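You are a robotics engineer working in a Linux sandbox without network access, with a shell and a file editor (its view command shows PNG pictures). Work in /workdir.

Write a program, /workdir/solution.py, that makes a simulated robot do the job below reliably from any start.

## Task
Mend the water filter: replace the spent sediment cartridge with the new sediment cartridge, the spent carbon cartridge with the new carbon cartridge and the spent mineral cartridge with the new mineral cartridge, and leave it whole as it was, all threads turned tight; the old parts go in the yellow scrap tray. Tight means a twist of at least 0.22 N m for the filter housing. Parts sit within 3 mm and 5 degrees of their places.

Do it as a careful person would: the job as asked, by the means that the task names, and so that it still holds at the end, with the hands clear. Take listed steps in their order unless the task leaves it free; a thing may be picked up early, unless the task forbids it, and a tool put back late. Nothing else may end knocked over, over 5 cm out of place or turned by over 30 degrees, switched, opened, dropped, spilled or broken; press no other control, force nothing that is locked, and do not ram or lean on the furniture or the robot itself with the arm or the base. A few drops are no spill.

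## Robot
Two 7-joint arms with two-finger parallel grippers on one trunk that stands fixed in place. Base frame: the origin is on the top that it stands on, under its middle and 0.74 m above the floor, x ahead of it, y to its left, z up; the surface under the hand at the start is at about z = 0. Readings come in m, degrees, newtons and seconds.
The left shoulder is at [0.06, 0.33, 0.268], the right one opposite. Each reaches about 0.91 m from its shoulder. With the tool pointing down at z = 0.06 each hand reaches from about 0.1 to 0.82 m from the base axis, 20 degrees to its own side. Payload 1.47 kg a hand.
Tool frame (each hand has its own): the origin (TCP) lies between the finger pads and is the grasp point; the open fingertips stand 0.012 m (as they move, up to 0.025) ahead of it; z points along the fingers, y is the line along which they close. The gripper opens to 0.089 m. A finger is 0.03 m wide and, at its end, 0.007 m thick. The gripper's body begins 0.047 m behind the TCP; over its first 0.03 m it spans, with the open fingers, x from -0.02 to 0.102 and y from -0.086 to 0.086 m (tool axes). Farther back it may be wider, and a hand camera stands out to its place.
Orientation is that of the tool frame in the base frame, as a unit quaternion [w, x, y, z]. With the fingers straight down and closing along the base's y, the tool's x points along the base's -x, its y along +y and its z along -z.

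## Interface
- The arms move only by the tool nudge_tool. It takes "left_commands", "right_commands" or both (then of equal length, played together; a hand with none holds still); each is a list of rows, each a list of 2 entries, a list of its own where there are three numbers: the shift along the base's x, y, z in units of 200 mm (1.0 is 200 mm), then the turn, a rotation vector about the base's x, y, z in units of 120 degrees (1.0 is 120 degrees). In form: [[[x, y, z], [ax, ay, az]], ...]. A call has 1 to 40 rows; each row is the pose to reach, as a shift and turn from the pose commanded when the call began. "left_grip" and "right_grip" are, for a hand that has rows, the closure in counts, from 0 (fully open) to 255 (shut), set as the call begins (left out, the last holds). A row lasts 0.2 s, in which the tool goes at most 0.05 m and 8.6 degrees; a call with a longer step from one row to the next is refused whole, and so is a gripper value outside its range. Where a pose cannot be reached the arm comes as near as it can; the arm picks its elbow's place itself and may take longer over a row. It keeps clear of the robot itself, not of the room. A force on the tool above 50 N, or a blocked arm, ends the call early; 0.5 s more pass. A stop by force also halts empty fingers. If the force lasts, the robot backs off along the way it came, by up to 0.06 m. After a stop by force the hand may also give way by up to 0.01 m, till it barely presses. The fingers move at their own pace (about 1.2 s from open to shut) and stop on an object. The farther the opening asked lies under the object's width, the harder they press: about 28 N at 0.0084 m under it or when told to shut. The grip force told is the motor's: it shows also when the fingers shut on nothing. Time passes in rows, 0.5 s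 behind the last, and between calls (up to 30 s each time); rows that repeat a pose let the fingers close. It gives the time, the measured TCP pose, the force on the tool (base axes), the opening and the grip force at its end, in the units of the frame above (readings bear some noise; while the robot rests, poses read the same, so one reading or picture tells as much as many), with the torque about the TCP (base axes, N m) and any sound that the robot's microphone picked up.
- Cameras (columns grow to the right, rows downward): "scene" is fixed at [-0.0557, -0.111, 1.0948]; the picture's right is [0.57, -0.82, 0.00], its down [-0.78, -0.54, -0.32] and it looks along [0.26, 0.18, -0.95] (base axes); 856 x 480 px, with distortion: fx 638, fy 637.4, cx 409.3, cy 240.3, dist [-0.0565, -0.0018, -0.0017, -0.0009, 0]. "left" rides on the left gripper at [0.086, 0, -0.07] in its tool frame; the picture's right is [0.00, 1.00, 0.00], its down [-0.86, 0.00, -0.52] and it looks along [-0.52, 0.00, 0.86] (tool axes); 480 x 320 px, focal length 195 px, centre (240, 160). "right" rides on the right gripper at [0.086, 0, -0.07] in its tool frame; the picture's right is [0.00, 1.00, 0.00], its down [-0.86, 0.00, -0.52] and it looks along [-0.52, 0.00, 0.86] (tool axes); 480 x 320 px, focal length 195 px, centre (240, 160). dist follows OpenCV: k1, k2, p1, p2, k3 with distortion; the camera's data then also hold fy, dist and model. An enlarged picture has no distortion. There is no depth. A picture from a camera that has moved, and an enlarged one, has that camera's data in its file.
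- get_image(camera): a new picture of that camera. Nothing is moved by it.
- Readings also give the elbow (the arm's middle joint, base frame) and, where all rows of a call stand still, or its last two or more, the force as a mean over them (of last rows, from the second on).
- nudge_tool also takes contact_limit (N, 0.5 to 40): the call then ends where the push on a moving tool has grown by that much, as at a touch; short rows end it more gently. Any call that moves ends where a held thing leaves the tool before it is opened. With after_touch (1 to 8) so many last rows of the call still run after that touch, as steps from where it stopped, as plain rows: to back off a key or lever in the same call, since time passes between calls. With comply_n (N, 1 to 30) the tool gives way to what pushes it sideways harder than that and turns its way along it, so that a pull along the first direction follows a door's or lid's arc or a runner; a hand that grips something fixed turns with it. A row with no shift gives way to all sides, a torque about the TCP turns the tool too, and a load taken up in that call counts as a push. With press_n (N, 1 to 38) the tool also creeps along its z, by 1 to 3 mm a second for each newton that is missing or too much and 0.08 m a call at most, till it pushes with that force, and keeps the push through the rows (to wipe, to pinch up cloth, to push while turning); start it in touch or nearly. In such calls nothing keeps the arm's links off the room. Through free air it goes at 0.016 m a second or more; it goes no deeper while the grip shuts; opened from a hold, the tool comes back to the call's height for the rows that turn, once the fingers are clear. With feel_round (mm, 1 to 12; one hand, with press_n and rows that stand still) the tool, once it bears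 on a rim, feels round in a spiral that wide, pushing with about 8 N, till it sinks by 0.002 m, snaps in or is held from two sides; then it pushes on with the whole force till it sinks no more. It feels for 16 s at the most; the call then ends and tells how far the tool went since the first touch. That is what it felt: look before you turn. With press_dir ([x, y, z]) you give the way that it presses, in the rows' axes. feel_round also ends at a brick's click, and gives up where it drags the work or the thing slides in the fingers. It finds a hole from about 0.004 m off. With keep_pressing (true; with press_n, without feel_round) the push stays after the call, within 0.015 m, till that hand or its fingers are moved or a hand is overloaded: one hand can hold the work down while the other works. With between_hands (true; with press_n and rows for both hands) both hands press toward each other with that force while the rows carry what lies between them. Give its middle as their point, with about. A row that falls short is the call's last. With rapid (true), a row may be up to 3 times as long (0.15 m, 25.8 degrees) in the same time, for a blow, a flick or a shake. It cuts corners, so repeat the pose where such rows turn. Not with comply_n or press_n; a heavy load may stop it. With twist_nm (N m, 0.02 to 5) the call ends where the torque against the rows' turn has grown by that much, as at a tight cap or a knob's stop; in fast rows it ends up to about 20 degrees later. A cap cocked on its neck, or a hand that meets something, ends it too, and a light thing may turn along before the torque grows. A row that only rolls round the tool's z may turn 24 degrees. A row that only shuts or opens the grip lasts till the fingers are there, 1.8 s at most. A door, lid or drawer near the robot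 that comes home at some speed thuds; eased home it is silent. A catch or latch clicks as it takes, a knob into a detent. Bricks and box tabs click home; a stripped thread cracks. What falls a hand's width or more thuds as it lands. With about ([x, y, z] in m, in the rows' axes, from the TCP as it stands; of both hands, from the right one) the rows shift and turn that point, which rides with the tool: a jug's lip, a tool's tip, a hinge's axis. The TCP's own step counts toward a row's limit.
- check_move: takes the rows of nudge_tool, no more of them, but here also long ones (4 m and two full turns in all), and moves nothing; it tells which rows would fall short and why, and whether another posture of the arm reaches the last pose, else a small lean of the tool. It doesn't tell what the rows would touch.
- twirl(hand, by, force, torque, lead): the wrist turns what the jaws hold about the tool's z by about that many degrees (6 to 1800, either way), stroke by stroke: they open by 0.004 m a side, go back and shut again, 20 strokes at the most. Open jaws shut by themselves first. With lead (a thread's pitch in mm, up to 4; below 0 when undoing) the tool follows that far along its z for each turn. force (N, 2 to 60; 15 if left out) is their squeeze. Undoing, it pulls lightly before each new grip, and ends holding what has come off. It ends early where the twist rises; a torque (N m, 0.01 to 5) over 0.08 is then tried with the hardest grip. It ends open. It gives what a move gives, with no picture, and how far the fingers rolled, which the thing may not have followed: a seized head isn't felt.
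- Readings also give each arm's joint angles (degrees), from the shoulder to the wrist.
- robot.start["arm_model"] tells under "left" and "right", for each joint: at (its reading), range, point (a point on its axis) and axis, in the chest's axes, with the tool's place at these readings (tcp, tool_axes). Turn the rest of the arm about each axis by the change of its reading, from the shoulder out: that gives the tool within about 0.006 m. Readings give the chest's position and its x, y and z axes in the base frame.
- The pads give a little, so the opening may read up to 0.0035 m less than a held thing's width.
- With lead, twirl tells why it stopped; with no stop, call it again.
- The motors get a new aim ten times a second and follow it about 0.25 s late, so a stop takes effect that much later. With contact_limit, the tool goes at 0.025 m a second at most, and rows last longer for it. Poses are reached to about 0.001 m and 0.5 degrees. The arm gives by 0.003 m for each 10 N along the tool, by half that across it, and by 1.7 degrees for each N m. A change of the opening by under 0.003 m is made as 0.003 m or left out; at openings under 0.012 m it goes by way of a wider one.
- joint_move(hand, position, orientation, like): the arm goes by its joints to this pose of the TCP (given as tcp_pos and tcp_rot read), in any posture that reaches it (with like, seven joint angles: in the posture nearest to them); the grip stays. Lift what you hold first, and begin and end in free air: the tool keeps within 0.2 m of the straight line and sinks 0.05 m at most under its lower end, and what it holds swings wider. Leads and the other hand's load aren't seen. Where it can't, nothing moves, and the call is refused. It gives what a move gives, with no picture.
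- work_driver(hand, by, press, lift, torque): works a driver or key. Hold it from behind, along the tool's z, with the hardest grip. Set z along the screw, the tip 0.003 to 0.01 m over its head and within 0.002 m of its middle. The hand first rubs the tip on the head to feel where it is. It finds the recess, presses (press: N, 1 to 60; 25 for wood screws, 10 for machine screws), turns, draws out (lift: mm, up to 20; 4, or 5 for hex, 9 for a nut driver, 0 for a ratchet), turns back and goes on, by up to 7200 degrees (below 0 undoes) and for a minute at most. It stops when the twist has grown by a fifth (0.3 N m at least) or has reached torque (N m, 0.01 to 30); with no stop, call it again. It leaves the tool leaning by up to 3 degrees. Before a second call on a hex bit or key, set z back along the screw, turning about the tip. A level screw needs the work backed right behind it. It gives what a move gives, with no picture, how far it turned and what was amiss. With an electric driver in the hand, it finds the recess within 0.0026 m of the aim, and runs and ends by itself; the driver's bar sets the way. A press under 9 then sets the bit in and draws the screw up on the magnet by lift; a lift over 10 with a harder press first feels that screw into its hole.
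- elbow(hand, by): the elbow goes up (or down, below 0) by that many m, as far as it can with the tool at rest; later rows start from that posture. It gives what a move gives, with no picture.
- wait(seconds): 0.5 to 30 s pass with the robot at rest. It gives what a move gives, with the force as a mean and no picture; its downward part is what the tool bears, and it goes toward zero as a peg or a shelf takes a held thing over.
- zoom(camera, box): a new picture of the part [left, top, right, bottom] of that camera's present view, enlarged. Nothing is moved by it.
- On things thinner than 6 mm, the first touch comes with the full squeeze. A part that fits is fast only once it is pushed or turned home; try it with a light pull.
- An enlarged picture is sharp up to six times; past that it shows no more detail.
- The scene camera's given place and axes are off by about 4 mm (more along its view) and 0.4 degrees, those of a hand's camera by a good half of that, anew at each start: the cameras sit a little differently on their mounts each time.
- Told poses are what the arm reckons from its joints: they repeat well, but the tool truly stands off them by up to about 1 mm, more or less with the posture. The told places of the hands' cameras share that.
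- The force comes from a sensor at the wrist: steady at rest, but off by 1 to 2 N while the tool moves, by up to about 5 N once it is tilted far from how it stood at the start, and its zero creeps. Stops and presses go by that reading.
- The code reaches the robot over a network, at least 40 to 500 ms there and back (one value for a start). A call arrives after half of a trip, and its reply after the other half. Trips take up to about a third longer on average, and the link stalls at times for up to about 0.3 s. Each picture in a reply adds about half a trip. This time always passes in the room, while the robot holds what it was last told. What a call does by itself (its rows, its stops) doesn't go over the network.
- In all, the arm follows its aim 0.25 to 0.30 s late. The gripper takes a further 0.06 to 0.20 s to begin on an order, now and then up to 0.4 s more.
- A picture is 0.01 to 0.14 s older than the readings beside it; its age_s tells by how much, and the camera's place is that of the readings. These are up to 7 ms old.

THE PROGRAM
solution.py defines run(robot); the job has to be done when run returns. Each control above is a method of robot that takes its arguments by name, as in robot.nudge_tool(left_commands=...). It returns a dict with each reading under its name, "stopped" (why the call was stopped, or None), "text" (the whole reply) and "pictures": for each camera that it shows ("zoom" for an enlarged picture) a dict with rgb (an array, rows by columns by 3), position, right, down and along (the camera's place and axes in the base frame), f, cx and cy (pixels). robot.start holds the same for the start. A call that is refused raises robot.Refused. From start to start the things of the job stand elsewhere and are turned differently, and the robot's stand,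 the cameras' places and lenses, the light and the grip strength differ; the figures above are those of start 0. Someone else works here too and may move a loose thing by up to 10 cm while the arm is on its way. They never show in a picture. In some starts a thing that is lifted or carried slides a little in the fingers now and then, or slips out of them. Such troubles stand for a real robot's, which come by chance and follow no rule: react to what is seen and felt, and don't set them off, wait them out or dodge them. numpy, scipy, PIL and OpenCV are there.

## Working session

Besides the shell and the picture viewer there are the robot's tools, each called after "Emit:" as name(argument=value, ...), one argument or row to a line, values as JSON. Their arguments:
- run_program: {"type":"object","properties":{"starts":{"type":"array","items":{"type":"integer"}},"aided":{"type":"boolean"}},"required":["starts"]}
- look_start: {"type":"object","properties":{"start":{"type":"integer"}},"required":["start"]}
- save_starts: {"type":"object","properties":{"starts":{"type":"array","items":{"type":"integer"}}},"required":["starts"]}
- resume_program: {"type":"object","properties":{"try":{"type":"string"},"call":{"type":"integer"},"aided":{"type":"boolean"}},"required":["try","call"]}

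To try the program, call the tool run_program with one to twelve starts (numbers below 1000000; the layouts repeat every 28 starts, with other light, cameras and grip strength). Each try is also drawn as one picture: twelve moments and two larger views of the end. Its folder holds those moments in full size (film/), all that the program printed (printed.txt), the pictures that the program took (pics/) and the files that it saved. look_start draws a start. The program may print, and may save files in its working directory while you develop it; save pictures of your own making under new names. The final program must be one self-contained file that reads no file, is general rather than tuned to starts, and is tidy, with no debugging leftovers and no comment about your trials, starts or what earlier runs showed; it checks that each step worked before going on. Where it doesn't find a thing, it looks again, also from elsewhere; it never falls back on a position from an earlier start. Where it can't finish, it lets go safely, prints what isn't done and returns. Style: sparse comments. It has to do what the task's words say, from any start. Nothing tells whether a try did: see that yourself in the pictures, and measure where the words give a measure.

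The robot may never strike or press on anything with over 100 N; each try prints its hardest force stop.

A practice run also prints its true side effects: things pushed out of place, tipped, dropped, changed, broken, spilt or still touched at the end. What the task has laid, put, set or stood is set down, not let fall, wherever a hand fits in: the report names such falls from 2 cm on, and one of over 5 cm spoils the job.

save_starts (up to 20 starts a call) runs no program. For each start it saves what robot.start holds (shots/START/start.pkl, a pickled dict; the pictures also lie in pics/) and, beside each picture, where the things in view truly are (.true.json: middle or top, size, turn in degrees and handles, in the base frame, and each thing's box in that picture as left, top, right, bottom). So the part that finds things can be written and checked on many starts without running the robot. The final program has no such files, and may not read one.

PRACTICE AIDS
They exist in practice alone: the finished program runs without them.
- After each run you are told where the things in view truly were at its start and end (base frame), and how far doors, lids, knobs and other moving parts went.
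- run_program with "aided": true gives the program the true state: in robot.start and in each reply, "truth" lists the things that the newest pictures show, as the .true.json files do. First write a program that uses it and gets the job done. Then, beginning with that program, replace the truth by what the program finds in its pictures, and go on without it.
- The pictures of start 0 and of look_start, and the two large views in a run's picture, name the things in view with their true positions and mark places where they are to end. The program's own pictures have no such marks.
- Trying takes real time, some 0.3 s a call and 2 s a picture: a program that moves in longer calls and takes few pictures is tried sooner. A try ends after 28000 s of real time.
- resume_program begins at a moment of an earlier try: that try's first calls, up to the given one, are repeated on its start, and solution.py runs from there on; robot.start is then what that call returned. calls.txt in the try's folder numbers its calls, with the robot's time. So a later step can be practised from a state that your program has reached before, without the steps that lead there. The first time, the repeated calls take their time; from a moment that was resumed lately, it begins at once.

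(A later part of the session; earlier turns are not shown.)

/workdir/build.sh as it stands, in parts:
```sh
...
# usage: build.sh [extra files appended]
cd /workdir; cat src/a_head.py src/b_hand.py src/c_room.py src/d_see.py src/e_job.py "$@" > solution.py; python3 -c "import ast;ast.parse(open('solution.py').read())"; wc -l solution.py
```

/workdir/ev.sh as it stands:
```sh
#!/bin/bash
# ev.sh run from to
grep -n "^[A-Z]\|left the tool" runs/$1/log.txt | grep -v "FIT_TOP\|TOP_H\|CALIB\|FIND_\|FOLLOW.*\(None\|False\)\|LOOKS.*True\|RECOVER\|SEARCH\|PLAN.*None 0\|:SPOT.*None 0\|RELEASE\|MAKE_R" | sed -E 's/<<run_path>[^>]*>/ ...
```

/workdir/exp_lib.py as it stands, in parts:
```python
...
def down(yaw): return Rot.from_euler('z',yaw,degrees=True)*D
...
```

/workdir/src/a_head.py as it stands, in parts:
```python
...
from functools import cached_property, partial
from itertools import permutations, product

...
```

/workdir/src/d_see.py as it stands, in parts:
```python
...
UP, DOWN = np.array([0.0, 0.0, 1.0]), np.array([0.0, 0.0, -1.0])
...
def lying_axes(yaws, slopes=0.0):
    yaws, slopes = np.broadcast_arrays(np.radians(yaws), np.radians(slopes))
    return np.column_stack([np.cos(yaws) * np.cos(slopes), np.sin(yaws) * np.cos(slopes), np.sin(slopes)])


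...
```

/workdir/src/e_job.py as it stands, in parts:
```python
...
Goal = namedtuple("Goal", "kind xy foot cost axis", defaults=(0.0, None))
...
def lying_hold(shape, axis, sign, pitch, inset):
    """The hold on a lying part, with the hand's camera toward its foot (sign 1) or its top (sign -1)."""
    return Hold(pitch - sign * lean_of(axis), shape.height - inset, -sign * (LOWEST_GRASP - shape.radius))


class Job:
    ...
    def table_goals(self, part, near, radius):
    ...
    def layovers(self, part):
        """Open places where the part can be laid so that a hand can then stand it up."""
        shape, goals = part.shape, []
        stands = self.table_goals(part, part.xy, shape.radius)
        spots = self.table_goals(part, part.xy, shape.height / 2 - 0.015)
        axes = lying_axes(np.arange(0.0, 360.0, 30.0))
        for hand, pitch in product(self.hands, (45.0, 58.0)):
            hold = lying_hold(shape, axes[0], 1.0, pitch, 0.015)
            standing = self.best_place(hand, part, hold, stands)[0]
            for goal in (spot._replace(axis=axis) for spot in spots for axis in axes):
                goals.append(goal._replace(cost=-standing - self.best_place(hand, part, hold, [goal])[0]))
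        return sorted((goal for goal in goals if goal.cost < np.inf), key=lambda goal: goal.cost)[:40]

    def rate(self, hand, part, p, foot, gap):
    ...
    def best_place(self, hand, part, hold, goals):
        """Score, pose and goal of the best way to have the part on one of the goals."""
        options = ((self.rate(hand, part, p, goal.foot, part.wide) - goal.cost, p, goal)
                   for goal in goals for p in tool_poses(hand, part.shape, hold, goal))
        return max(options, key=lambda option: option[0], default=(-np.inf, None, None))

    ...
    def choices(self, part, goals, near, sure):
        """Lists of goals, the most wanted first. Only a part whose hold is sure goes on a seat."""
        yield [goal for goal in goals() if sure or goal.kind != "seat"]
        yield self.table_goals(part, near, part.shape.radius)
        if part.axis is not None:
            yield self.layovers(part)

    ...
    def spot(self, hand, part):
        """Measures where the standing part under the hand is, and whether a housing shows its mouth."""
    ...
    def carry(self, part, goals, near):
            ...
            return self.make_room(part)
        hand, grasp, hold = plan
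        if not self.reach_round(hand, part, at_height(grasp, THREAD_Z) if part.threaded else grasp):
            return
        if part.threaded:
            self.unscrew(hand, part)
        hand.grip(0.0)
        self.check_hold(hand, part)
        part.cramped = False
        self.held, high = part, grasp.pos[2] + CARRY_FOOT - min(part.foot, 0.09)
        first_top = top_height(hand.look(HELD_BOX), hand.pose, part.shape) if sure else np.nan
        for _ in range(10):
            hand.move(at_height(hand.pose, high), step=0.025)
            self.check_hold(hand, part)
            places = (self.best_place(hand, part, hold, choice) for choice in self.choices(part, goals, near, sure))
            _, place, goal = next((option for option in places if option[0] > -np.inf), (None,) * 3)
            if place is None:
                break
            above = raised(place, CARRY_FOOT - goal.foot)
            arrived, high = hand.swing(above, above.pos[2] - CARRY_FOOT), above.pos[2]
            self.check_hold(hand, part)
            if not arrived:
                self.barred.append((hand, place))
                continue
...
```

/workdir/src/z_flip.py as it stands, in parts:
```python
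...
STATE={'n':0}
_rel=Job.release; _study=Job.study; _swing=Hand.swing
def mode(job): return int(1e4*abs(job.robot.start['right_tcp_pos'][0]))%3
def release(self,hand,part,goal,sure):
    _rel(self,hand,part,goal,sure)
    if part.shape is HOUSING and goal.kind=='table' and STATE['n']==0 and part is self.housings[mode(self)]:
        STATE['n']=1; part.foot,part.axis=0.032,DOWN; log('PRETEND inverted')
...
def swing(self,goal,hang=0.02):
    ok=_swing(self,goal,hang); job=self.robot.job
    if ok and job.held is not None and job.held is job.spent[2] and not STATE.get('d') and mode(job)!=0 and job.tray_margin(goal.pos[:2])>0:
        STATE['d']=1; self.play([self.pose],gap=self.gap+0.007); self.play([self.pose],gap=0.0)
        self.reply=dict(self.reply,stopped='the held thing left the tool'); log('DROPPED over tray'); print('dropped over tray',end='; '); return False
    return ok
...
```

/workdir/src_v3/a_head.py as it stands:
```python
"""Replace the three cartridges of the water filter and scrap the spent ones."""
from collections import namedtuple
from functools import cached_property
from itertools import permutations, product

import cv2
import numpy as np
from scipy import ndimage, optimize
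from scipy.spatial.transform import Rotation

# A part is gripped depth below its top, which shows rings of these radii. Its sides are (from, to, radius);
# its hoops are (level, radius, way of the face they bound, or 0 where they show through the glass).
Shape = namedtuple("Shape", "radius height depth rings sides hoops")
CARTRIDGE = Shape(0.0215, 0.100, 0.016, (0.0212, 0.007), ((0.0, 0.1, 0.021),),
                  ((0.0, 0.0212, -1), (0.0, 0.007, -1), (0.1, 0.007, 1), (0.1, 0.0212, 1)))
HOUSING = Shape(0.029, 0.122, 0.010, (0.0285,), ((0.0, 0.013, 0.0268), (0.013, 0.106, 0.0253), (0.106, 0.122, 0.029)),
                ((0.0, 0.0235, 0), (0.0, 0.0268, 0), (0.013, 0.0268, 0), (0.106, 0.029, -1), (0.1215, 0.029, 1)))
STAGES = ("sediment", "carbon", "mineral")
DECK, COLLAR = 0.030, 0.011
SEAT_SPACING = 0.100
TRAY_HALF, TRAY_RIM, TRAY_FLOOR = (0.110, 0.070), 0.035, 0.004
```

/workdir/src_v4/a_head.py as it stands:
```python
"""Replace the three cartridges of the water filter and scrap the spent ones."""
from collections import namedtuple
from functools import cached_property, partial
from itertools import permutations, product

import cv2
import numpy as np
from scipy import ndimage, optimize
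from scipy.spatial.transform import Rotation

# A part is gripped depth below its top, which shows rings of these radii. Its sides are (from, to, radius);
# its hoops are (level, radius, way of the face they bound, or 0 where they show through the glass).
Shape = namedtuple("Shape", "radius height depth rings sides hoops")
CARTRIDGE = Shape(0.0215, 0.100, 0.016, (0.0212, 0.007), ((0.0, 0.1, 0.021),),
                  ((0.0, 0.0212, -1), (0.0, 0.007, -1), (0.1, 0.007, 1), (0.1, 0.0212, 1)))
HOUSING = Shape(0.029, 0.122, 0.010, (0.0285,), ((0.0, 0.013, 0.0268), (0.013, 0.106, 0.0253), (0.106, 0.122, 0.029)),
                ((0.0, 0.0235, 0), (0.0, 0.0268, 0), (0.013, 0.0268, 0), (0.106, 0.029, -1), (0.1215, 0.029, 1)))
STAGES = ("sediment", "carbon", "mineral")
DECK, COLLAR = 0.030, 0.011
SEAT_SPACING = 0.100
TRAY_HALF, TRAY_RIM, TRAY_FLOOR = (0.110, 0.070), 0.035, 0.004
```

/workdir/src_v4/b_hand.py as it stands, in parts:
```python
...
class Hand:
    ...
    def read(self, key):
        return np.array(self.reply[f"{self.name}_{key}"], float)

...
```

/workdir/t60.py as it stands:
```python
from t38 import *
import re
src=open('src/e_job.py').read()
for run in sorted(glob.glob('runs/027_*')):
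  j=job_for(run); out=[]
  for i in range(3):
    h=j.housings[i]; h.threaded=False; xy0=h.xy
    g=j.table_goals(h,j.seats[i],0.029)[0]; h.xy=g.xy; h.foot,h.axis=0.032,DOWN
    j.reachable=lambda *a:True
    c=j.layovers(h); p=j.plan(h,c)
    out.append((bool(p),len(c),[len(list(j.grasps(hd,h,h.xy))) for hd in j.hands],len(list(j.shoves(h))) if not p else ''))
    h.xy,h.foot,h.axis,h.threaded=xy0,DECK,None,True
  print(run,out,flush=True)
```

```bash
cd /workdir && for s in 198 199 200 201 202 205; do echo == $s; n=$(grep -n "DROPPED over" runs/028_start$s/log.txt | cut -d: -f1); sed -n "$n,\$p" runs/028_start$s/log.txt | grep "^SEARCH\|^SET_DOWN" | head -3 | cut -c1-130; done; echo; ./ev.sh 028_start203 150 400 170 | tail -22; tail -22 runs/028_start203/log.txt | cut -c1-220
```

```text
== 198
SEARCH (<spent mineral cartridge [ 0.2487 -0.5454] 0.004 None>,(View,View,View,View)) -> None 0.6s
SET_DOWN (right,<new mineral cartridge [ 0.1923 -0.3155] 0.000 None>,([ 0.3202 -0.3194  0.114 ],-132.6601,-12.0000),(seat,[ 0.3202
SET_DOWN (right,<mineral housing [ 0.4601 -0.4799] 0.032 [ 0.  0. -1.]>,([ 0.4855 -0.5242  0.029 ],-60.0000,58.0000),(table,[ 0.46
== 199
SEARCH (<spent mineral cartridge [ 0.2742 -0.4774] 0.004 None>,(View,View,View,View)) -> None 0.6s
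SEARCH (<new mineral cartridge [ 0.3951 -0.0109] 0.000 None>,(View,View,View,View)) -> None 0.7s
SET_DOWN (right,<new mineral cartridge [ 0.3961 -0.011 ] 0.000 None>,([ 0.3198 -0.3196  0.114 ],-117.7039,0.0000),(seat,[ 0.3198 -
== 200
SEARCH (<spent mineral cartridge [ 0.4412 -0.2489] 0.019 [0.69 0.62 0.38]>,(View,View,View,View)) -> None 35.3s
SEARCH (<spent mineral cartridge [ 0.4006 -0.2663] 0.004 [0.86 0.5  0.  ]>,(View,View,View,View)) -> None 34.5s
SET_DOWN (left,<new mineral cartridge [0.4342 0.1638] 0.000 None>,([ 0.3185 -0.0196  0.114 ],231.4800,0.0000),(seat,[ 0.3185 -0.01
== 201
SEARCH (<spent mineral cartridge [ 0.4094 -0.356 ] 0.004 None>,(View,View,View,View)) -> None 0.6s
SET_DOWN (left,<new mineral cartridge [0.0242 0.116 ] 0.000 None>,([ 0.3194 -0.1192  0.114 ],239.9990,0.0000),(seat,[ 0.3194 -0.11
SET_DOWN (right,<mineral housing [ 0.1597 -0.0189] 0.000 None>,([ 0.3194 -0.1192  0.148 ],-125.8994,0.0000),(seat,[ 0.3194 -0.1192
== 202
SEARCH (<spent mineral cartridge [ 0.2744 -0.3279] 0.004 None>,(View,View,View,View)) -> None 0.6s
SET_DOWN (right,<new mineral cartridge [0.3809 0.192 ] 0.000 None>,([ 0.3214 -0.1212  0.114 ],-126.3916,0.0000),(seat,[ 0.3214 -0.
SEARCH (<mineral housing [0.1863 0.1158] 0.000 [0.28 0.96 0.  ]>,(View,View,View,View)) -> None 45.0s
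== 205
SEARCH (<spent mineral cartridge [ 0.233  -0.5535] 0.004 None>,(View,View,View,View)) -> None 0.6s
SET_DOWN (right,<new mineral cartridge [0.272  0.0056] 0.000 None>,([ 0.32  -0.319  0.114],-132.5762,0.0000),(seat,[ 0.32  -0.319]
SET_DOWN (right,<mineral housing [ 0.161  -0.0594] 0.000 None>,([ 0.32  -0.319  0.148],-132.5762,0.0000),(seat,[ 0.32  -0.319],0.0

163:FEEL_DOWN (([ 0.319 -0.118 0.14 ],-140.790,0),4) -> 0.008
164:SET_DOWN (right,<sediment housing [ 0.158 -0.04 ] 0.000 None>,([ 0.319 -0.118 0.148 ],-140.790,0),(seat,[ 0.319 -0.118 ],0.036,0)) -> True
180:FEEL_DOWN (([ 0.321 -0.118 0.148 ],-15.790,0),5) -> 0.000
196:SCREW (<sediment housing [ 0.32 -0.117] 0.030 None>,[ 0.319 -0.118 ]) -> None
198:PLAN (<carbon housing [ 0.32 -0.22] 0.030 None>) -> (right,([ 0.32 -0.22 0.142],-142.067,0),(0,0.112,0))
206:FEEL_DOWN (([ 0.319 -0.217 0.145 ],-142.067,0),5) -> 0.000
214:UNSCREW (right,<carbon housing [ 0.319 -0.217] 0.030 None>) -> None
222:FIT_HOLD (([ 0.16 -0.06 0.312],-110.323,0),(0,0.112,0)) -> (0,0.112,0)
227:FEEL_DOWN (([ 0.16 -0.06 0.094],-110.323,0),4) -> 0.017
228:SET_DOWN (right,<carbon housing [ 0.319 -0.217] 0.030 None>,([ 0.16 -0.06 0.112],-110.323,0),(table,[ 0.16 -0.06],0,0.012)) -> True
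236:PRETEND inverted
239:PLAN (<carbon housing [ 0.159 -0.057] 0.032 [ 0. 0. -1.]>) -> (right,([ 0.159 -0.057 0.112 ],-110.080,-32),(148,0.010,0))
244:FEEL_DOWN (([ 0.159 -0.057 0.112 ],-110.080,-32),5) -> 0.000
247:REFUSED joint_move right [0.196 0.046 0.229] [ 96. 10. -0. 116. -44. 95. 139.] it found no way there; nothing moved
248:REFUSED joint_move right [0.196 0.046 0.229] [ 85. 10. 12. 116. -45. 96. 140.] it found no way there; nothing moved
249:REFUSED joint_move right [0.196 0.046 0.229] [ 73. 11. 24. 116. -46. 98. 141.] it found no way there; nothing moved
250:REFUSED joint_move right [0.196 0.046 0.229] [ 59. 13. 40. 116. -48. 100. 143.] it found no way there; nothing moved
252:REFUSED joint_move right [0.196 0.046 0.229] [ 96. 10. -0. 116. -44. 95. 139.] it found no way there; nothing moved
253:REFUSED joint_move right [0.196 0.046 0.229] [ 85. 10. 12. 116. -45. 96. 140.] it found no way there; nothing moved
254:REFUSED joint_move right [0.196 0.046 0.229] [ 73. 11. 24. 116. -46. 98. 141.] it found no way there; nothing moved
255:REFUSED joint_move right [0.196 0.046 0.229] [ 59. 13. 40. 116. -48. 100. 143.] it found no way there; nothing moved
259:FEEL_DOWN (([ 0.239 -0.057 0.03 ],-110.080,-22.400),4) -> 0.112
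  305.3 r n=6 p=[0.1593, -0.058, 0.1119] F=[0.0, 0.3, -0.7] Tz=0.02 g=0.0795 el=-0.2692 q=[ 66   3   4 134   0  75   0] {'contact_limit': 5.0}  
FEEL_DOWN (([ 0.1595 -0.0578  0.112 ],-110.0801,-32.0000),5.0000) -> 0.0000 0.0s
  307.3 r n=1 p=[0.1595, -0.0578, 0.1123] F=[0.2, 0.5, -0.2] Tz=0.02 g=0.0573 el=-0.2692 q=[ 66   3   4 134   0  75   0] {'right_grip': 255}  
  309.9 r n=9 p=[0.1596, -0.0584, 0.2802] F=[0.3, -0.1, -1.3] Tz=-0.03 g=0.0573 el=-0.322 q=[ 64  -9   5 118   0 103  -1]   
REFUSED joint_move right [0.196 0.046 0.229] [ 96.  10.  -0. 116. -44.  95. 139.] it found no way there; nothing moved
REFUSED joint_move right [0.196 0.046 0.229] [ 85.  10.  12. 116. -45.  96. 140.] it found no way there; nothing moved
REFUSED joint_move right [0.196 0.046 0.229] [ 73.  11.  24. 116. -46.  98. 141.] it found no way there; nothing moved
REFUSED joint_move right [0.196 0.046 0.229] [ 59.  13.  40. 116. -48. 100. 143.] it found no way there; nothing moved
  313.2 r n=5 p=[0.2401, -0.0575, 0.3202] F=[0.4, -0.2, -1.4] Tz=-0.03 g=0.0573 el=-0.3321 q=[ 59 -11   0 112  -4 101 -10]   
REFUSED joint_move right [0.196 0.046 0.229] [ 96.  10.  -0. 116. -44.  95. 139.] it found no way there; nothing moved
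REFUSED joint_move right [0.196 0.046 0.229] [ 85.  10.  12. 116. -45.  96. 140.] it found no way there; nothing moved
REFUSED joint_move right [0.196 0.046 0.229] [ 73.  11.  24. 116. -46.  98. 141.] it found no way there; nothing moved
REFUSED joint_move right [0.196 0.046 0.229] [ 59.  13.  40. 116. -48. 100. 143.] it found no way there; nothing moved
  315.7 r n=6 p=[0.2396, -0.0577, 0.229] F=[0.1, 0.1, -0.9] Tz=0.0 g=0.0573 el=-0.326 q=[ 63  -9  -3 125  -4  86  -9]   
  321.1 r n=8 p=[0.2392, -0.0573, 0.1425] F=[-0.3, -0.1, 0.4] Tz=-0.02 g=0.0573 el=-0.298 q=[ 62  -3  -2 134  -4  72  -8] {'contact_limit': 4.0} stopped in row 4 (right hand): the force on the tool changed by as much as 
  322.2 r n=6 p=[0.2392, -0.0574, 0.1425] F=[-0.4, -0.3, 0.3] Tz=-0.01 g=0.0573 el=-0.298 q=[ 62  -3  -2 134  -4  72  -8] {'contact_limit': 4.0} stopped in row 1 (right hand): the force on the tool changed by as much as 
FEEL_DOWN (([ 0.2395 -0.0578  0.03  ],-110.0801,-22.4000),4.0000) -> 0.1125 0.0s
  323.1 l n=1 p=[0.2385, 0.5323, 0.5798] F=[0.0, -0.2, -0.1] Tz=0.0 g=0.0888 el=0.3031 q=[-46 -18  -1  72   0 126   0] {'left_grip': 0}  
  324.0 l n=0 p=[0.2385, 0.5323, 0.5798] F=[0.0, -0.2, 0.0] Tz=0.0 g=0.0888 el=0.3031 q=[-46 -18  -1  72   0 126   0]   
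  325.5 r n=1 p=[0.2395, -0.0576, 0.1426] F=[-0.1, 0.1, -0.6] Tz=0.01 g=0.0777 el=-0.298 q=[ 62  -3  -2 134  -4  72  -8] {'right_grip': 33}  
  327.2 r n=5 p=[0.2397, -0.0583, 0.2303] F=[0.6, -0.1, -0.4] Tz=-0.04 g=0.0777 el=-0.326 q=[ 61  -9  -1 125  -4  86  -9]   
  330.4 r n=0 p=[0.2379, -0.5324, 0.5798] F=[0.3, -0.3, -0.2] Tz=-0.01 g=0.0777 el=-0.303 q=[-46 -18  -2  72   0 126   1]   
```

```bash
cd /workdir && ./ev.sh 028_start197 80 900 150 | grep -v "FEEL_DOWN\|FIT_HOLD" | head -50; echo; ./ev.sh 028_start199 950 2000 170 | grep -v "FEEL_DOWN\|FIT_HOLD" | head -70
```

```text
88:SHOVE (<sediment housing [0.359 0.081] 0.032 [ 0. 0. -1.]>) -> True
99:MOVE_SEATS ({1: array([0.218, 0.132]), 2: array([0.218, 0.03 ])},0.007) -> None
110:CANDIDATES ((View,View,View,View),[0.359 0.081],<sediment housing [0.359 0.081] 0.032 [ 0. 0. -1.]>) -> ((0.794,[0.360 0.014],0.004,[ 0.035 -0.995
119:STUDY (<sediment housing [0.359 0.081] 0.032 [ 0. 0. -1.]>,[0.360 0.014],0.004,[ 0.035 -0.995 -0.087]) -> ([0.362 0.015],0,[ 0.038 -0.999 0. ])
120:FLIPPED sign
128:MOVE_SEATS ({1: array([0.2185731, 0.1308354]), 2: array([0.2192605, 0.03055 ])},0.002) -> None
131:PLAN (<sediment housing [0.362 0.015] 0.000 [-0.04 1. -0. ]>) -> (left,([0.361 0.021 0.030],272.217,-25),(65,0.067,0.001))
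145:SET_DOWN (left,<sediment housing [0.362 0.015] 0.000 [-0.04 1. -0. ]>,([0.359 0.081 0.067 ],110.194,65),(table,[0.36 0.08],0,0.017)) -> True
158:MOVE_SEATS ({1: array([0.218, 0.132]), 2: array([0.218, 0.032])},0.007) -> None
169:CANDIDATES ((View,View,View,View),[0.36 0.08],<sediment housing [0.36 0.08] 0.000 None>) -> ((1.077,[0.36 0.08],0,None))
177:MOVE_SEATS ({1: array([0.2185594, 0.1304316]), 2: array([0.2193162, 0.0304794])},0.002) -> None
179:PLAN (<spent sediment [0.219 0.230] 0.030 None>) -> (left,([0.219 0.230 0.114 ],133.037,0),(0,0.084,0))
203:SET_DOWN (left,<spent sediment [0.219 0.230] 0.030 None>,([ 0.362 -0.174 0.088 ],120.955,0),(tray,[ 0.362 -0.174],0.004,0)) -> True
210:PLAN (<new sediment [0.244 0.372] 0.000 None>) -> (left,([0.244 0.372 0.084],192.858,0),(0,0.084,0))
212:DETOUR ([0.335 0.212 0.23 ],156.890,-0.049)
234:SET_DOWN (left,<new sediment [0.246 0.370] 0.000 None>,([0.219 0.230 0.114 ],133.037,0),(seat,[0.219 0.230],0.030,0)) -> True
241:PLAN (<sediment housing [0.36 0.08] 0.000 None>) -> (left,([0.36 0.08 0.112],140.194,0),(0,0.112,0))
259:SHOVE (<sediment housing [0.361 0.079] 0.032 [ 0. 0. -1.]>) -> True
270:MOVE_SEATS ({1: array([0.218, 0.132]), 2: array([0.218, 0.032])},0.007) -> None
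281:CANDIDATES ((View,View,View,View),[0.361 0.079],<sediment housing [0.361 0.079] 0.032 [ 0. 0. -1.]>) -> ((1.084,[0.361 0.079],0,None))
289:MOVE_SEATS ({1: array([0.2189019, 0.1308501]), 2: array([0.2197379, 0.0308573])},0.002) -> None
291:PLAN (<sediment housing [0.361 0.079] 0.000 None>) -> (left,([0.361 0.079 0.112 ],140.271,0),(0,0.112,0))
308:SHOVE (<sediment housing [0.361 0.079] 0.032 [ 0. 0. -1.]>) -> True
319:MOVE_SEATS ({1: array([0.218, 0.132]), 2: array([0.218, 0.032])},0.007) -> None
330:CANDIDATES ((View,View,View,View),[0.361 0.079],<sediment housing [0.361 0.079] 0.032 [ 0. 0. -1.]>) -> ((1.104,[0.361 0.079],0,None))
338:MOVE_SEATS ({1: array([0.2183975, 0.1301588]), 2: array([0.2196222, 0.0317275])},0.002) -> None
340:PLAN (<sediment housing [0.361 0.079] 0.000 None>) -> (left,([0.361 0.079 0.112 ],140.302,0),(0,0.112,0))
357:SHOVE (<sediment housing [0.361 0.079] 0.032 [ 0. 0. -1.]>) -> True
368:MOVE_SEATS ({1: array([0.218, 0.132]), 2: array([0.218, 0.032])},0.007) -> None
379:CANDIDATES ((View,View,View,View),[0.361 0.079],<sediment housing [0.361 0.079] 0.032 [ 0. 0. -1.]>) -> ((1.099,[0.361 0.079],0,None))
387:MOVE_SEATS ({1: array([0.21852 , 0.1300261]), 2: array([0.2191312, 0.0302884])},0.002) -> None
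389:PLAN (<sediment housing [0.361 0.079] 0.000 None>) -> (left,([0.361 0.079 0.112 ],140.295,0),(0,0.112,0))
406:SHOVE (<sediment housing [0.361 0.079] 0.032 [ 0. 0. -1.]>) -> True
417:MOVE_SEATS ({1: array([0.218, 0.132]), 2: array([0.218, 0.032])},0.007) -> None
428:CANDIDATES ((View,View,View,View),[0.361 0.079],<sediment housing [0.361 0.079] 0.032 [ 0. 0. -1.]>) -> ((1.099,[0.361 0.079],0,None))
436:MOVE_SEATS ({1: array([0.2189924, 0.1301403]), 2: array([0.2194877, 0.031036 ])},0.002) -> None
438:PLAN (<sediment housing [0.361 0.079] 0.000 None>) -> (left,([0.361 0.079 0.112 ],140.294,0),(0,0.112,0))
455:SHOVE (<sediment housing [0.361 0.079] 0.032 [ 0. 0. -1.]>) -> True
466:MOVE_SEATS ({1: array([0.218, 0.132]), 2: array([0.218, 0.032])},0.007) -> None
477:CANDIDATES ((View,View,View,View),[0.361 0.079],<sediment housing [0.361 0.079] 0.032 [ 0. 0. -1.]>) -> ((1.099,[0.361 0.079],0,None))
485:MOVE_SEATS ({1: array([0.2181879, 0.1296719]), 2: array([0.2196763, 0.0300219])},0.002) -> None
487:PLAN (<sediment housing [0.361 0.079] 0.000 None>) -> (left,([0.361 0.079 0.112 ],140.311,0),(0,0.112,0))
504:SHOVE (<sediment housing [0.361 0.079] 0.032 [ 0. 0. -1.]>) -> True
515:MOVE_SEATS ({1: array([0.218, 0.132]), 2: array([0.218, 0.032])},0.007) -> None
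526:CANDIDATES ((View,View,View,View),[0.361 0.079],<sediment housing [0.361 0.079] 0.032 [ 0. 0. -1.]>) -> ((1.076,[0.359 0.079],0,None))
534:MOVE_SEATS ({1: array([0.2182459, 0.129194 ]), 2: array([0.2199054, 0.0308803])},0.002) -> None
536:PLAN (<sediment housing [0.359 0.079] 0.000 None>) -> (left,([0.359 0.079 0.112 ],140.132,0),(0,0.112,0))
553:SHOVE (<sediment housing [0.361 0.079] 0.032 [ 0. 0. -1.]>) -> True
564:MOVE_SEATS ({1: array([0.218, 0.132]), 2: array([0.218, 0.032])},0.007) -> None
575:CANDIDATES ((View,View,View,View),[0.361 0.079],<sediment housing [0.361 0.079] 0.032 [ 0. 0. -1.]>) -> ((1.107,[0.361 0.079],0,None))

953:DETOUR ([ 0.359 -0.339 0.28 ],-133.440,0)
962:MOVE_SEATS ({0: array([ 0.3192386, -0.1190321]), 1: array([ 0.3192386, -0.2190321])},0.007) -> None
973:CANDIDATES ((View,View,View,View),[ 0.475 -0.555],<mineral housing [ 0.475 -0.555] 0.032 [ 0. 0. -1.]>) -> ((1.047,[ 0.475 -0.555],0,None))
975:DETOUR ([ 0.358 -0.302 0.28 ],-224.813,0)
983:MOVE_SEATS ({0: array([ 0.3202878, -0.1192768]), 1: array([ 0.3197303, -0.2198794])},0.002) -> None
985:PLAN (<mineral housing [ 0.475 -0.555] 0.000 None>) -> (right,([ 0.475 -0.555 0.112 ],-208.529,0),(0,0.112,0))
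986:DETOUR ([ 0.359 -0.344 0.23 ],-182.769,0)
1004:SHOVE (<mineral housing [ 0.475 -0.556] 0.032 [ 0. 0. -1.]>) -> True
1008:DETOUR ([ 0.359 -0.350 0.28 ],-118.440,0)
1017:MOVE_SEATS ({0: array([ 0.3192386, -0.1190321]), 1: array([ 0.3192386, -0.2190321])},0.007) -> None
1028:CANDIDATES ((View,View,View,View),[ 0.475 -0.556],<mineral housing [ 0.475 -0.556] 0.032 [ 0. 0. -1.]>) -> ((1.065,[ 0.475 -0.556],0,None))
1030:DETOUR ([ 0.358 -0.302 0.28 ],-224.820,0)
1038:MOVE_SEATS ({0: array([ 0.3201615, -0.1196442]), 1: array([ 0.3200205, -0.2195551])},0.002) -> None
1040:PLAN (<mineral housing [ 0.475 -0.556] 0.000 None>) -> (right,([ 0.475 -0.556 0.112 ],-208.542,0),(0,0.112,0))
1041:DETOUR ([ 0.359 -0.344 0.23 ],-182.776,0)
1059:SHOVE (<mineral housing [ 0.475 -0.555] 0.032 [ 0. 0. -1.]>) -> True
1063:DETOUR ([ 0.359 -0.338 0.28 ],-118.440,0)
1072:MOVE_SEATS ({0: array([ 0.3192386, -0.1190321]), 1: array([ 0.3192386, -0.2190321])},0.007) -> None
1083:CANDIDATES ((View,View,View,View),[ 0.475 -0.555],<mineral housing [ 0.475 -0.555] 0.032 [ 0. 0. -1.]>) -> ((1.052,[ 0.475 -0.555],0,None))
1085:DETOUR ([ 0.358 -0.302 0.28 ],-224.803,0)
1093:MOVE_SEATS ({0: array([ 0.3200751, -0.1190633]), 1: array([ 0.3195491, -0.2197085])},0.002) -> None
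1095:PLAN (<mineral housing [ 0.475 -0.555] 0.000 None>) -> (right,([ 0.475 -0.555 0.112 ],-208.508,0),(0,0.112,0))
1096:DETOUR ([ 0.359 -0.344 0.23 ],-182.759,0)
1114:SHOVE (<mineral housing [ 0.475 -0.555] 0.032 [ 0. 0. -1.]>) -> True
1118:DETOUR ([ 0.36 -0.332 0.28 ],-163.440,0)
1127:MOVE_SEATS ({0: array([ 0.3192386, -0.1190321]), 1: array([ 0.3192386, -0.2190321])},0.007) -> None
1138:CANDIDATES ((View,View,View,View),[ 0.475 -0.555],<mineral housing [ 0.475 -0.555] 0.032 [ 0. 0. -1.]>) -> ((1.047,[ 0.475 -0.555],0,None))
1140:DETOUR ([ 0.358 -0.302 0.28 ],-224.812,0)
1148:MOVE_SEATS ({0: array([ 0.3207604, -0.1197579]), 1: array([ 0.3202005, -0.2199152])},0.002) -> None
1150:PLAN (<mineral housing [ 0.475 -0.555] 0.000 None>) -> (right,([ 0.475 -0.555 0.112 ],-208.525,0),(0,0.112,0))
1151:DETOUR ([ 0.359 -0.344 0.23 ],-182.767,0)
1169:SHOVE (<mineral housing [ 0.475 -0.556 ] 0.032 [ 0. 0. -1.]>) -> True
1173:DETOUR ([ 0.359 -0.354 0.28 ],-163.440,0)
1182:MOVE_SEATS ({0: array([ 0.3192386, -0.1190321]), 1: array([ 0.3192386, -0.2190321])},0.007) -> None
1193:CANDIDATES ((View,View,View,View),[ 0.475 -0.556 ],<mineral housing [ 0.475 -0.556 ] 0.032 [ 0. 0. -1.]>) -> ((1.049,[ 0.475 -0.556 ],0,None))
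1195:DETOUR ([ 0.358 -0.302 0.28 ],-224.810,0)
1203:MOVE_SEATS ({0: array([ 0.3204106, -0.1194204]), 1: array([ 0.3199104, -0.2197164])},0.002) -> None
1205:PLAN (<mineral housing [ 0.475 -0.556 ] 0.000 None>) -> (right,([ 0.475 -0.556 0.112 ],-208.522,0),(0,0.112,0))
1206:DETOUR ([ 0.359 -0.344 0.23 ],-182.766,0)
1217:SHOVE (<mineral housing [ 0.475 -0.555] 0.032 [ 0. 0. -1.]>) -> False
```

```bash
cd /workdir && grep -H -o "Stopped: .*" runs/02[2-8]*/printed.txt | sed 's|runs/||; s|/printed.txt||'; n=$(grep -n "DROPPED over" runs/028_start200/log.txt | cut -d: -f1); ./ev.sh 028_start200 $n $((n+120)) 150; for s in 198 200 201 202 205; do echo $s $(grep -c "^PRETEND\|^FLIPPED\|SHOVE" runs/028_start$s/log.txt); grep "^SET_DOWN.*housing\|^SHOVE\|^FLIPPED" runs/028_start$s/log.txt | grep -v "None>" | cut -c1-150; done
```

```text
022_start100:Stopped: cannot see the filter
022_start121:Stopped: cannot see the filter
022_start124:Stopped: cannot find the sediment housing
022_start125:Stopped: no way to take the new sediment cartridge
022_start126:Stopped: no way to take the spent sediment cartridge
022_start127:Stopped: no place for the spent sediment cartridge
022_start128:Stopped: cannot see the filter
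022_start129:Stopped: no place for the sediment housing
022_start130:Stopped: no way to take the new carbon cartridge
022_start131:Stopped: the sediment stage keeps going wrong
023_start100:Stopped: cannot find the carbon housing
023_start132:Stopped: no way to take the mineral housing
023_start133:Stopped: the sediment housing does not come off
023_start136:Stopped: no way to take the spent sediment cartridge
023_start137:Stopped: no way to take the spent sediment cartridge
023_start140:Stopped: no way to take the spent sediment cartridge
024_start100:Stopped: no way to take the mineral housing
024_start134:Stopped: no place for the new carbon cartridge
024_start136:Stopped: the mineral stage keeps going wrong
024_start137:Stopped: no way to take the spent carbon cartridge
024_start142:Stopped: no way to take the spent mineral cartridge
024_start143:Stopped: the mineral stage keeps going wrong
024_start145:Stopped: cannot find the carbon housing
024_start146:Stopped: the mineral stage keeps going wrong
025_start151:Stopped: cannot find the mineral housing
026_start136:Stopped: no way to take the spent sediment cartridge
026_start151:Stopped: no way to take the spent sediment cartridge
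026_start162:Stopped: cannot find the carbon housing
026_start163:Stopped: the mineral stage keeps going wrong
026_start167:Stopped: cannot find the carbon housing
026_start169:Stopped: no way to take the new carbon cartridge
026_start170:Stopped: no way to take the carbon housing
028_start197:Stopped: no way to take the sediment housing
028_start199:Stopped: no way to take the mineral housing
028_start203:Stopped: no place for the carbon housing
571:DROPPED over tray
582:MOVE_SEATS ({0: array([0.3208714, 0.1800039]), 1: array([0.3188714, 0.0800039])},0.007) -> None
594:CANDIDATES ((View,View,View,View),[ 0.442 -0.263],<spent mineral [ 0.442 -0.263] 0.030 None>) -> ((1.028,[ 0.441 -0.249 ],0.020,[-0.708 -0.626 -0.
603:STUDY (<spent mineral [ 0.442 -0.263] 0.030 None>,[ 0.441 -0.249 ],0.020,[-0.708 -0.626 -0.325]) -> ([ 0.441 -0.248],0.019,[0.689 0.616 0.378])
612:MOVE_SEATS ({0: array([0.3191628, 0.1795254]), 1: array([0.3181975, 0.079384 ])},0.002) -> None
621:FEEL_DOWN (([ 0.492 -0.218 0.070],-93.196,40),4) -> 0.000
624:SHOVE (<spent mineral [ 0.441 -0.248] 0.019 [0.69 0.62 0.38]>) -> True
636:MOVE_SEATS ({0: array([0.3208714, 0.1800039]), 1: array([0.3188714, 0.0800039])},0.007) -> None
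648:CANDIDATES ((View,View,View,View),[ 0.441 -0.248],<spent mineral [ 0.441 -0.248] 0.019 [0.69 0.62 0.38]>) -> ((0.851,[ 0.398 -0.267],0.005,[ 0.847
657:STUDY (<spent mineral [ 0.441 -0.248] 0.019 [0.69 0.62 0.38]>,[ 0.398 -0.267],0.005,[ 0.847 0.508 -0.153]) -> ([ 0.400 -0.266],0.004,[0.863 0.504 
666:MOVE_SEATS ({0: array([0.3183975, 0.1796849]), 1: array([0.3185618, 0.0799559])},0.002) -> None
668:PLAN (<new mineral [0.434 0.164] 0.000 None>) -> (left,([0.434 0.164 0.084],126.065,0),(0,0.084,0))
676:FEEL_DOWN (([0.434 0.163 0.084 ],126.065,0),5) -> 0.000
684:FIT_HOLD (([ 0.318 -0.019 0.284 ],231.480,0),(0,0.084,0)) -> (0,0.084,0)
689:FEEL_DOWN (([ 0.318 -0.019 0.106 ],231.480,0),4) -> 0.008
690:SET_DOWN (left,<new mineral [0.434 0.163] 0.000 None>,([ 0.318 -0.019 0.114 ],231.480,0),(seat,[ 0.318 -0.019],0.030,0)) -> True
198 2
SET_DOWN (right,<mineral housing [ 0.4608 -0.4805] 0.032 [ 0.  0. -1.]>,([ 0.4855 -0.5242  0.029 ],-60.0000,58.0000),(table,[ 0.46 -0.48],0.0000,0.023
FLIPPED sign
SET_DOWN (right,<mineral housing [ 0.4577 -0.4818] 0.000 [-0.49  0.87 -0.  ]>,([ 0.4595 -0.4814  0.092 ],-290.5560,-45.0000),(table,[ 0.46 -0.48],0.00
SET_DOWN (right,<mineral housing [ 0.4601 -0.4799] 0.032 [ 0.  0. -1.]>,([ 0.4855 -0.5242  0.029 ],-60.0000,58.0000),(table,[ 0.46 -0.48],0.0000,0.024
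SET_DOWN (right,<mineral housing [ 0.4628 -0.4762] 0.000 [-0.48  0.88  0.  ]>,([ 0.4595 -0.4814  0.092 ],-290.5560,-45.0000),(table,[ 0.46 -0.48],0.00
200 3
SET_DOWN (left,<mineral housing [0.1602 0.0399] 0.032 [ 0.  0. -1.]>,([0.5455 0.4042 0.029 ],60.0000,45.0000),(table,[0.52 0.36],0.0000,0.0405)) -> Tr
FLIPPED sign
SET_DOWN (left,<mineral housing [0.5249 0.3564] 0.000 [0.5  0.87 0.  ]>,([0.1587 0.0407 0.067 ],154.0256,65.0000),(table,[0.16 0.04],0.0000,0.0107)) -
SHOVE (<spent mineral cartridge [ 0.4412 -0.2489] 0.019 [0.69 0.62 0.38]>) -> True 0.7s
201 2
SET_DOWN (left,<carbon housing [0.1592 0.0427] 0.032 [ 0.  0. -1.]>,([0.4442 0.2455 0.029 ],30.0000,58.0000),(table,[0.4  0.22],0.0000,0.0419)) -> Tru
FLIPPED sign
SET_DOWN (left,<carbon housing [0.4021 0.2185] 0.000 [0.86 0.51 0.  ]>,([0.1607 0.0413 0.067 ],64.0256,65.0000),(table,[0.16 0.04],0.0000,0.0109)) -> 
SET_DOWN (left,<mineral housing [0.1585 0.1735] 0.000 [0.8 0.6 0. ]>,([ 0.1607 -0.0187  0.102 ],60.9454,65.0000),(table,[ 0.16 -0.02],0.0000,0.0118)) 
202 2
SET_DOWN (left,<carbon housing [ 0.1599 -0.0008] 0.032 [ 0.  0. -1.]>,([0.211 0.16  0.029],0.0000,45.0000),(table,[0.16 0.16],0.0000,0.0295)) -> True 
FLIPPED sign
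SET_DOWN (left,<carbon housing [0.1587 0.1641] 0.000 [-1.   -0.02 -0.  ]>,([0.1605 0.0386 0.107 ],109.0256,-32.0000),(table,[0.16 0.04],0.0000,0.0099)
SET_DOWN (left,<carbon housing [0.1594 0.0405] 0.032 [ 0.  0. -1.]>,([0.211 0.16  0.029],0.0000,45.0000),(table,[0.16 0.16],0.0000,0.0268)) -> True 0.
SET_DOWN (left,<carbon housing [0.1582 0.1567] 0.000 [-1.   -0.04  0.  ]>,([0.1605 0.0386 0.092 ],109.0256,-32.0000),(table,[0.16 0.04],0.0000,0.0099)
SET_DOWN (right,<mineral housing [0.1863 0.1158] 0.000 [0.28 0.96 0.  ]>,([ 0.46   -0.2215  0.067 ],-89.6237,65.0000),(table,[ 0.46 -0.22],0.0000,0.01
205 2
SET_DOWN (left,<carbon housing [ 0.4812 -0.0392] 0.032 [ 0.  0. -1.]>,([0.5455 0.0842 0.029 ],60.0000,45.0000),(table,[0.52 0.04],0.0000,0.0209)) -> T
FLIPPED sign
SET_DOWN (right,<carbon housing [0.5307 0.0366] 0.000 [-0.5  -0.86 -0.  ]>,([ 0.4812 -0.0391  0.092 ],-145.3758,-32.0000),(table,[ 0.48 -0.04],0.0000,
SET_DOWN (left,<carbon housing [ 0.4792 -0.0405] 0.032 [ 0.  0. -1.]>,([0.5455 0.0842 0.029 ],60.0000,45.0000),(table,[0.52 0.04],0.0000,0.0210)) -> T
SET_DOWN (right,<carbon housing [0.5186 0.0439] 0.000 [-0.49 -0.87  0.  ]>,([ 0.1605 -0.0586  0.092 ],-110.3231,-32.0000),(table,[ 0.16 -0.06],0.0000,
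```

```bash
cd /workdir && python3 - <<'E'
def sub(f,a,b):
    s=open(f).read(); assert s.count(a)==1,(f,a,s.count(a)); open(f,'w').write(s.replace(a,b))
f='src/e_job.py'
sub(f,'''        """Open places where the part can be laid so that a hand can then stand it up."""
        shape, goals = part.shape, []
        stands = self.table_goals(part, part.xy, shape.radius)
        spots = self.table_goals(part, part.xy, shape.height / 2 - 0.015)
        axes = lying_axes(np.arange(0.0, 360.0, 30.0))
        for hand, pitch in product(self.hands, (45.0, 58.0)):
            hold = lying_hold(shape, axes[0], 1.0, pitch, 0.015)
            standing = self.best_place(hand, part, hold, stands)[0]
            for goal in (spot._replace(axis=axis) for spot in spots for axis in axes):
                goals.append(goal._replace(cost=-standing - self.best_place(hand, part, hold, [goal])[0]))
        return sorted((goal for goal in goals if goal.cost < np.inf), key=lambda goal: goal.cost)[:40]
''','''        """Open places to lay the part in so that a hand can then stand it up; any will do if it is upside down."""
        shape, goals = part.shape, []
        stands = self.table_goals(part, part.xy, shape.radius)
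        spots = self.table_goals(part, part.xy, shape.height / 2 - 0.015)
        axes = lying_axes(np.arange(0.0, 360.0, 30.0))
        beds = [spot._replace(axis=axis, cost=spot.cost + 0.2) for spot in spots for axis in axes]
        for hand, pitch in product(self.hands, (45.0, 58.0)):
            hold = lying_hold(shape, axes[0], 1.0, pitch, 0.015)
            standing = self.best_place(hand, part, hold, stands)[0]
            goals += [bed._replace(cost=-0.2 - standing - self.best_place(hand, part, hold, [bed])[0]) for bed in beds]
        goals = sorted((goal for goal in goals if goal.cost < np.inf), key=lambda goal: goal.cost)[:40]
        return goals + beds if part.axis is DOWN else goals
''')
sub(f,'''            places = (self.best_place(hand, part, hold, choice) for choice in self.choices(part, goals, near, sure))
''','''            choices = chain(self.choices(part, goals, near, sure), [[origin]])
            places = (self.best_place(hand, part, hold, choice) for choice in choices)
''')
sub(f,'''        part.cramped = False
        self.held, high''','''        part.cramped, origin = False, Goal("table", part.xy, part.foot, 0.0, part.axis)
        self.held, high''')
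sub('src/a_head.py','import permutations','import chain, permutations')
E
sed -n '/def layovers/,/def rate/p' src/e_job.py; python3 t60.py | cut -c1-150
```

```text
    def layovers(self, part):
        """Open places to lay the part in so that a hand can then stand it up; any will do if it is upside down."""
        shape, goals = part.shape, []
        stands = self.table_goals(part, part.xy, shape.radius)
        spots = self.table_goals(part, part.xy, shape.height / 2 - 0.015)
        axes = lying_axes(np.arange(0.0, 360.0, 30.0))
        beds = [spot._replace(axis=axis, cost=spot.cost + 0.2) for spot in spots for axis in axes]
        for hand, pitch in product(self.hands, (45.0, 58.0)):
            hold = lying_hold(shape, axes[0], 1.0, pitch, 0.015)
            standing = self.best_place(hand, part, hold, stands)[0]
            goals += [bed._replace(cost=-0.2 - standing - self.best_place(hand, part, hold, [bed])[0]) for bed in beds]
        goals = sorted((goal for goal in goals if goal.cost < np.inf), key=lambda goal: goal.cost)[:40]
        return goals + beds if part.axis is DOWN else goals

    def rate(self, hand, part, p, foot, gap):
runs/027_start180 [(True, 208, [2, 2], ''), (True, 208, [2, 2], ''), (True, 208, [2, 2], '')]
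runs/027_start181 [(True, 208, [2, 0], ''), (True, 208, [2, 2], ''), (True, 208, [2, 2], '')]
runs/027_start184 [(True, 208, [2, 2], ''), (True, 208, [2, 2], ''), (True, 208, [2, 2], '')]
runs/027_start197 [(True, 208, [2, 2], ''), (True, 208, [2, 2], ''), (True, 208, [2, 2], '')]
runs/027_start198 [(True, 208, [2, 2], ''), (True, 208, [2, 2], ''), (True, 208, [0, 2], '')]
runs/027_start199 [(True, 208, [2, 2], ''), (True, 208, [2, 2], ''), (True, 208, [0, 2], '')]
runs/027_start200 [(True, 208, [2, 1], ''), (True, 208, [2, 2], ''), (True, 208, [2, 2], '')]
runs/027_start201 [(True, 208, [2, 2], ''), (True, 208, [2, 2], ''), (True, 208, [2, 2], '')]
runs/027_start202 [(True, 208, [2, 2], ''), (True, 208, [2, 2], ''), (True, 208, [2, 2], '')]
runs/027_start203 [(True, 208, [2, 2], ''), (True, 208, [2, 2], ''), (True, 208, [0, 2], '')]
runs/027_start204 [(True, 208, [2, 0], ''), (True, 208, [2, 2], ''), (True, 208, [2, 2], '')]
runs/027_start205 [(True, 208, [2, 2], ''), (True, 208, [2, 2], ''), (True, 208, [2, 2], '')]
```

```bash
cd /workdir && python3 - <<'E'
def sub(f,a,b):
    s=open(f).read(); assert s.count(a)==1,(f,a,s.count(a)); open(f,'w').write(s.replace(a,b))
f='src/e_job.py'
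sub(f,"spot._replace(axis=axis, cost=spot.cost + 0.2) for","spot._replace(axis=axis) for")
sub(f,"cost=-0.2 - standing -","cost=-standing -")
sub(f,"return goals + beds if part.axis is DOWN else goals","return goals + [bed._replace(cost=bed.cost + 0.2) for bed in beds if part.axis is DOWN]")
f='src/z_flip.py'
sub(f,"job.held is job.spent[2] and not STATE.get('d') and mode(job)!=0 and","job.held is job.spent[0] and not STATE.get('d') and")
sub(f,"STATE['d']=1;","STATE['d']=1; STATE['fell']=job.held;")
sub(f,"    _rel(self,hand,part,goal,sure)\n","    if STATE.get('fell') is part and goal.kind=='tray': STATE['fell']=None; print('set down again',end='; ')\n    _rel(self,hand,part,goal,sure)\n")
open(f,'a').write('''_scr=Job.scrapped
Job.scrapped=lambda self,part: STATE.get('fell') is not part and _scr(self,part)
''')
E
./build.sh src/z_dev.py src/z_flip.py; awk 'length>120' src/[a-e]_*.py
```

```text
1546 solution.py
```

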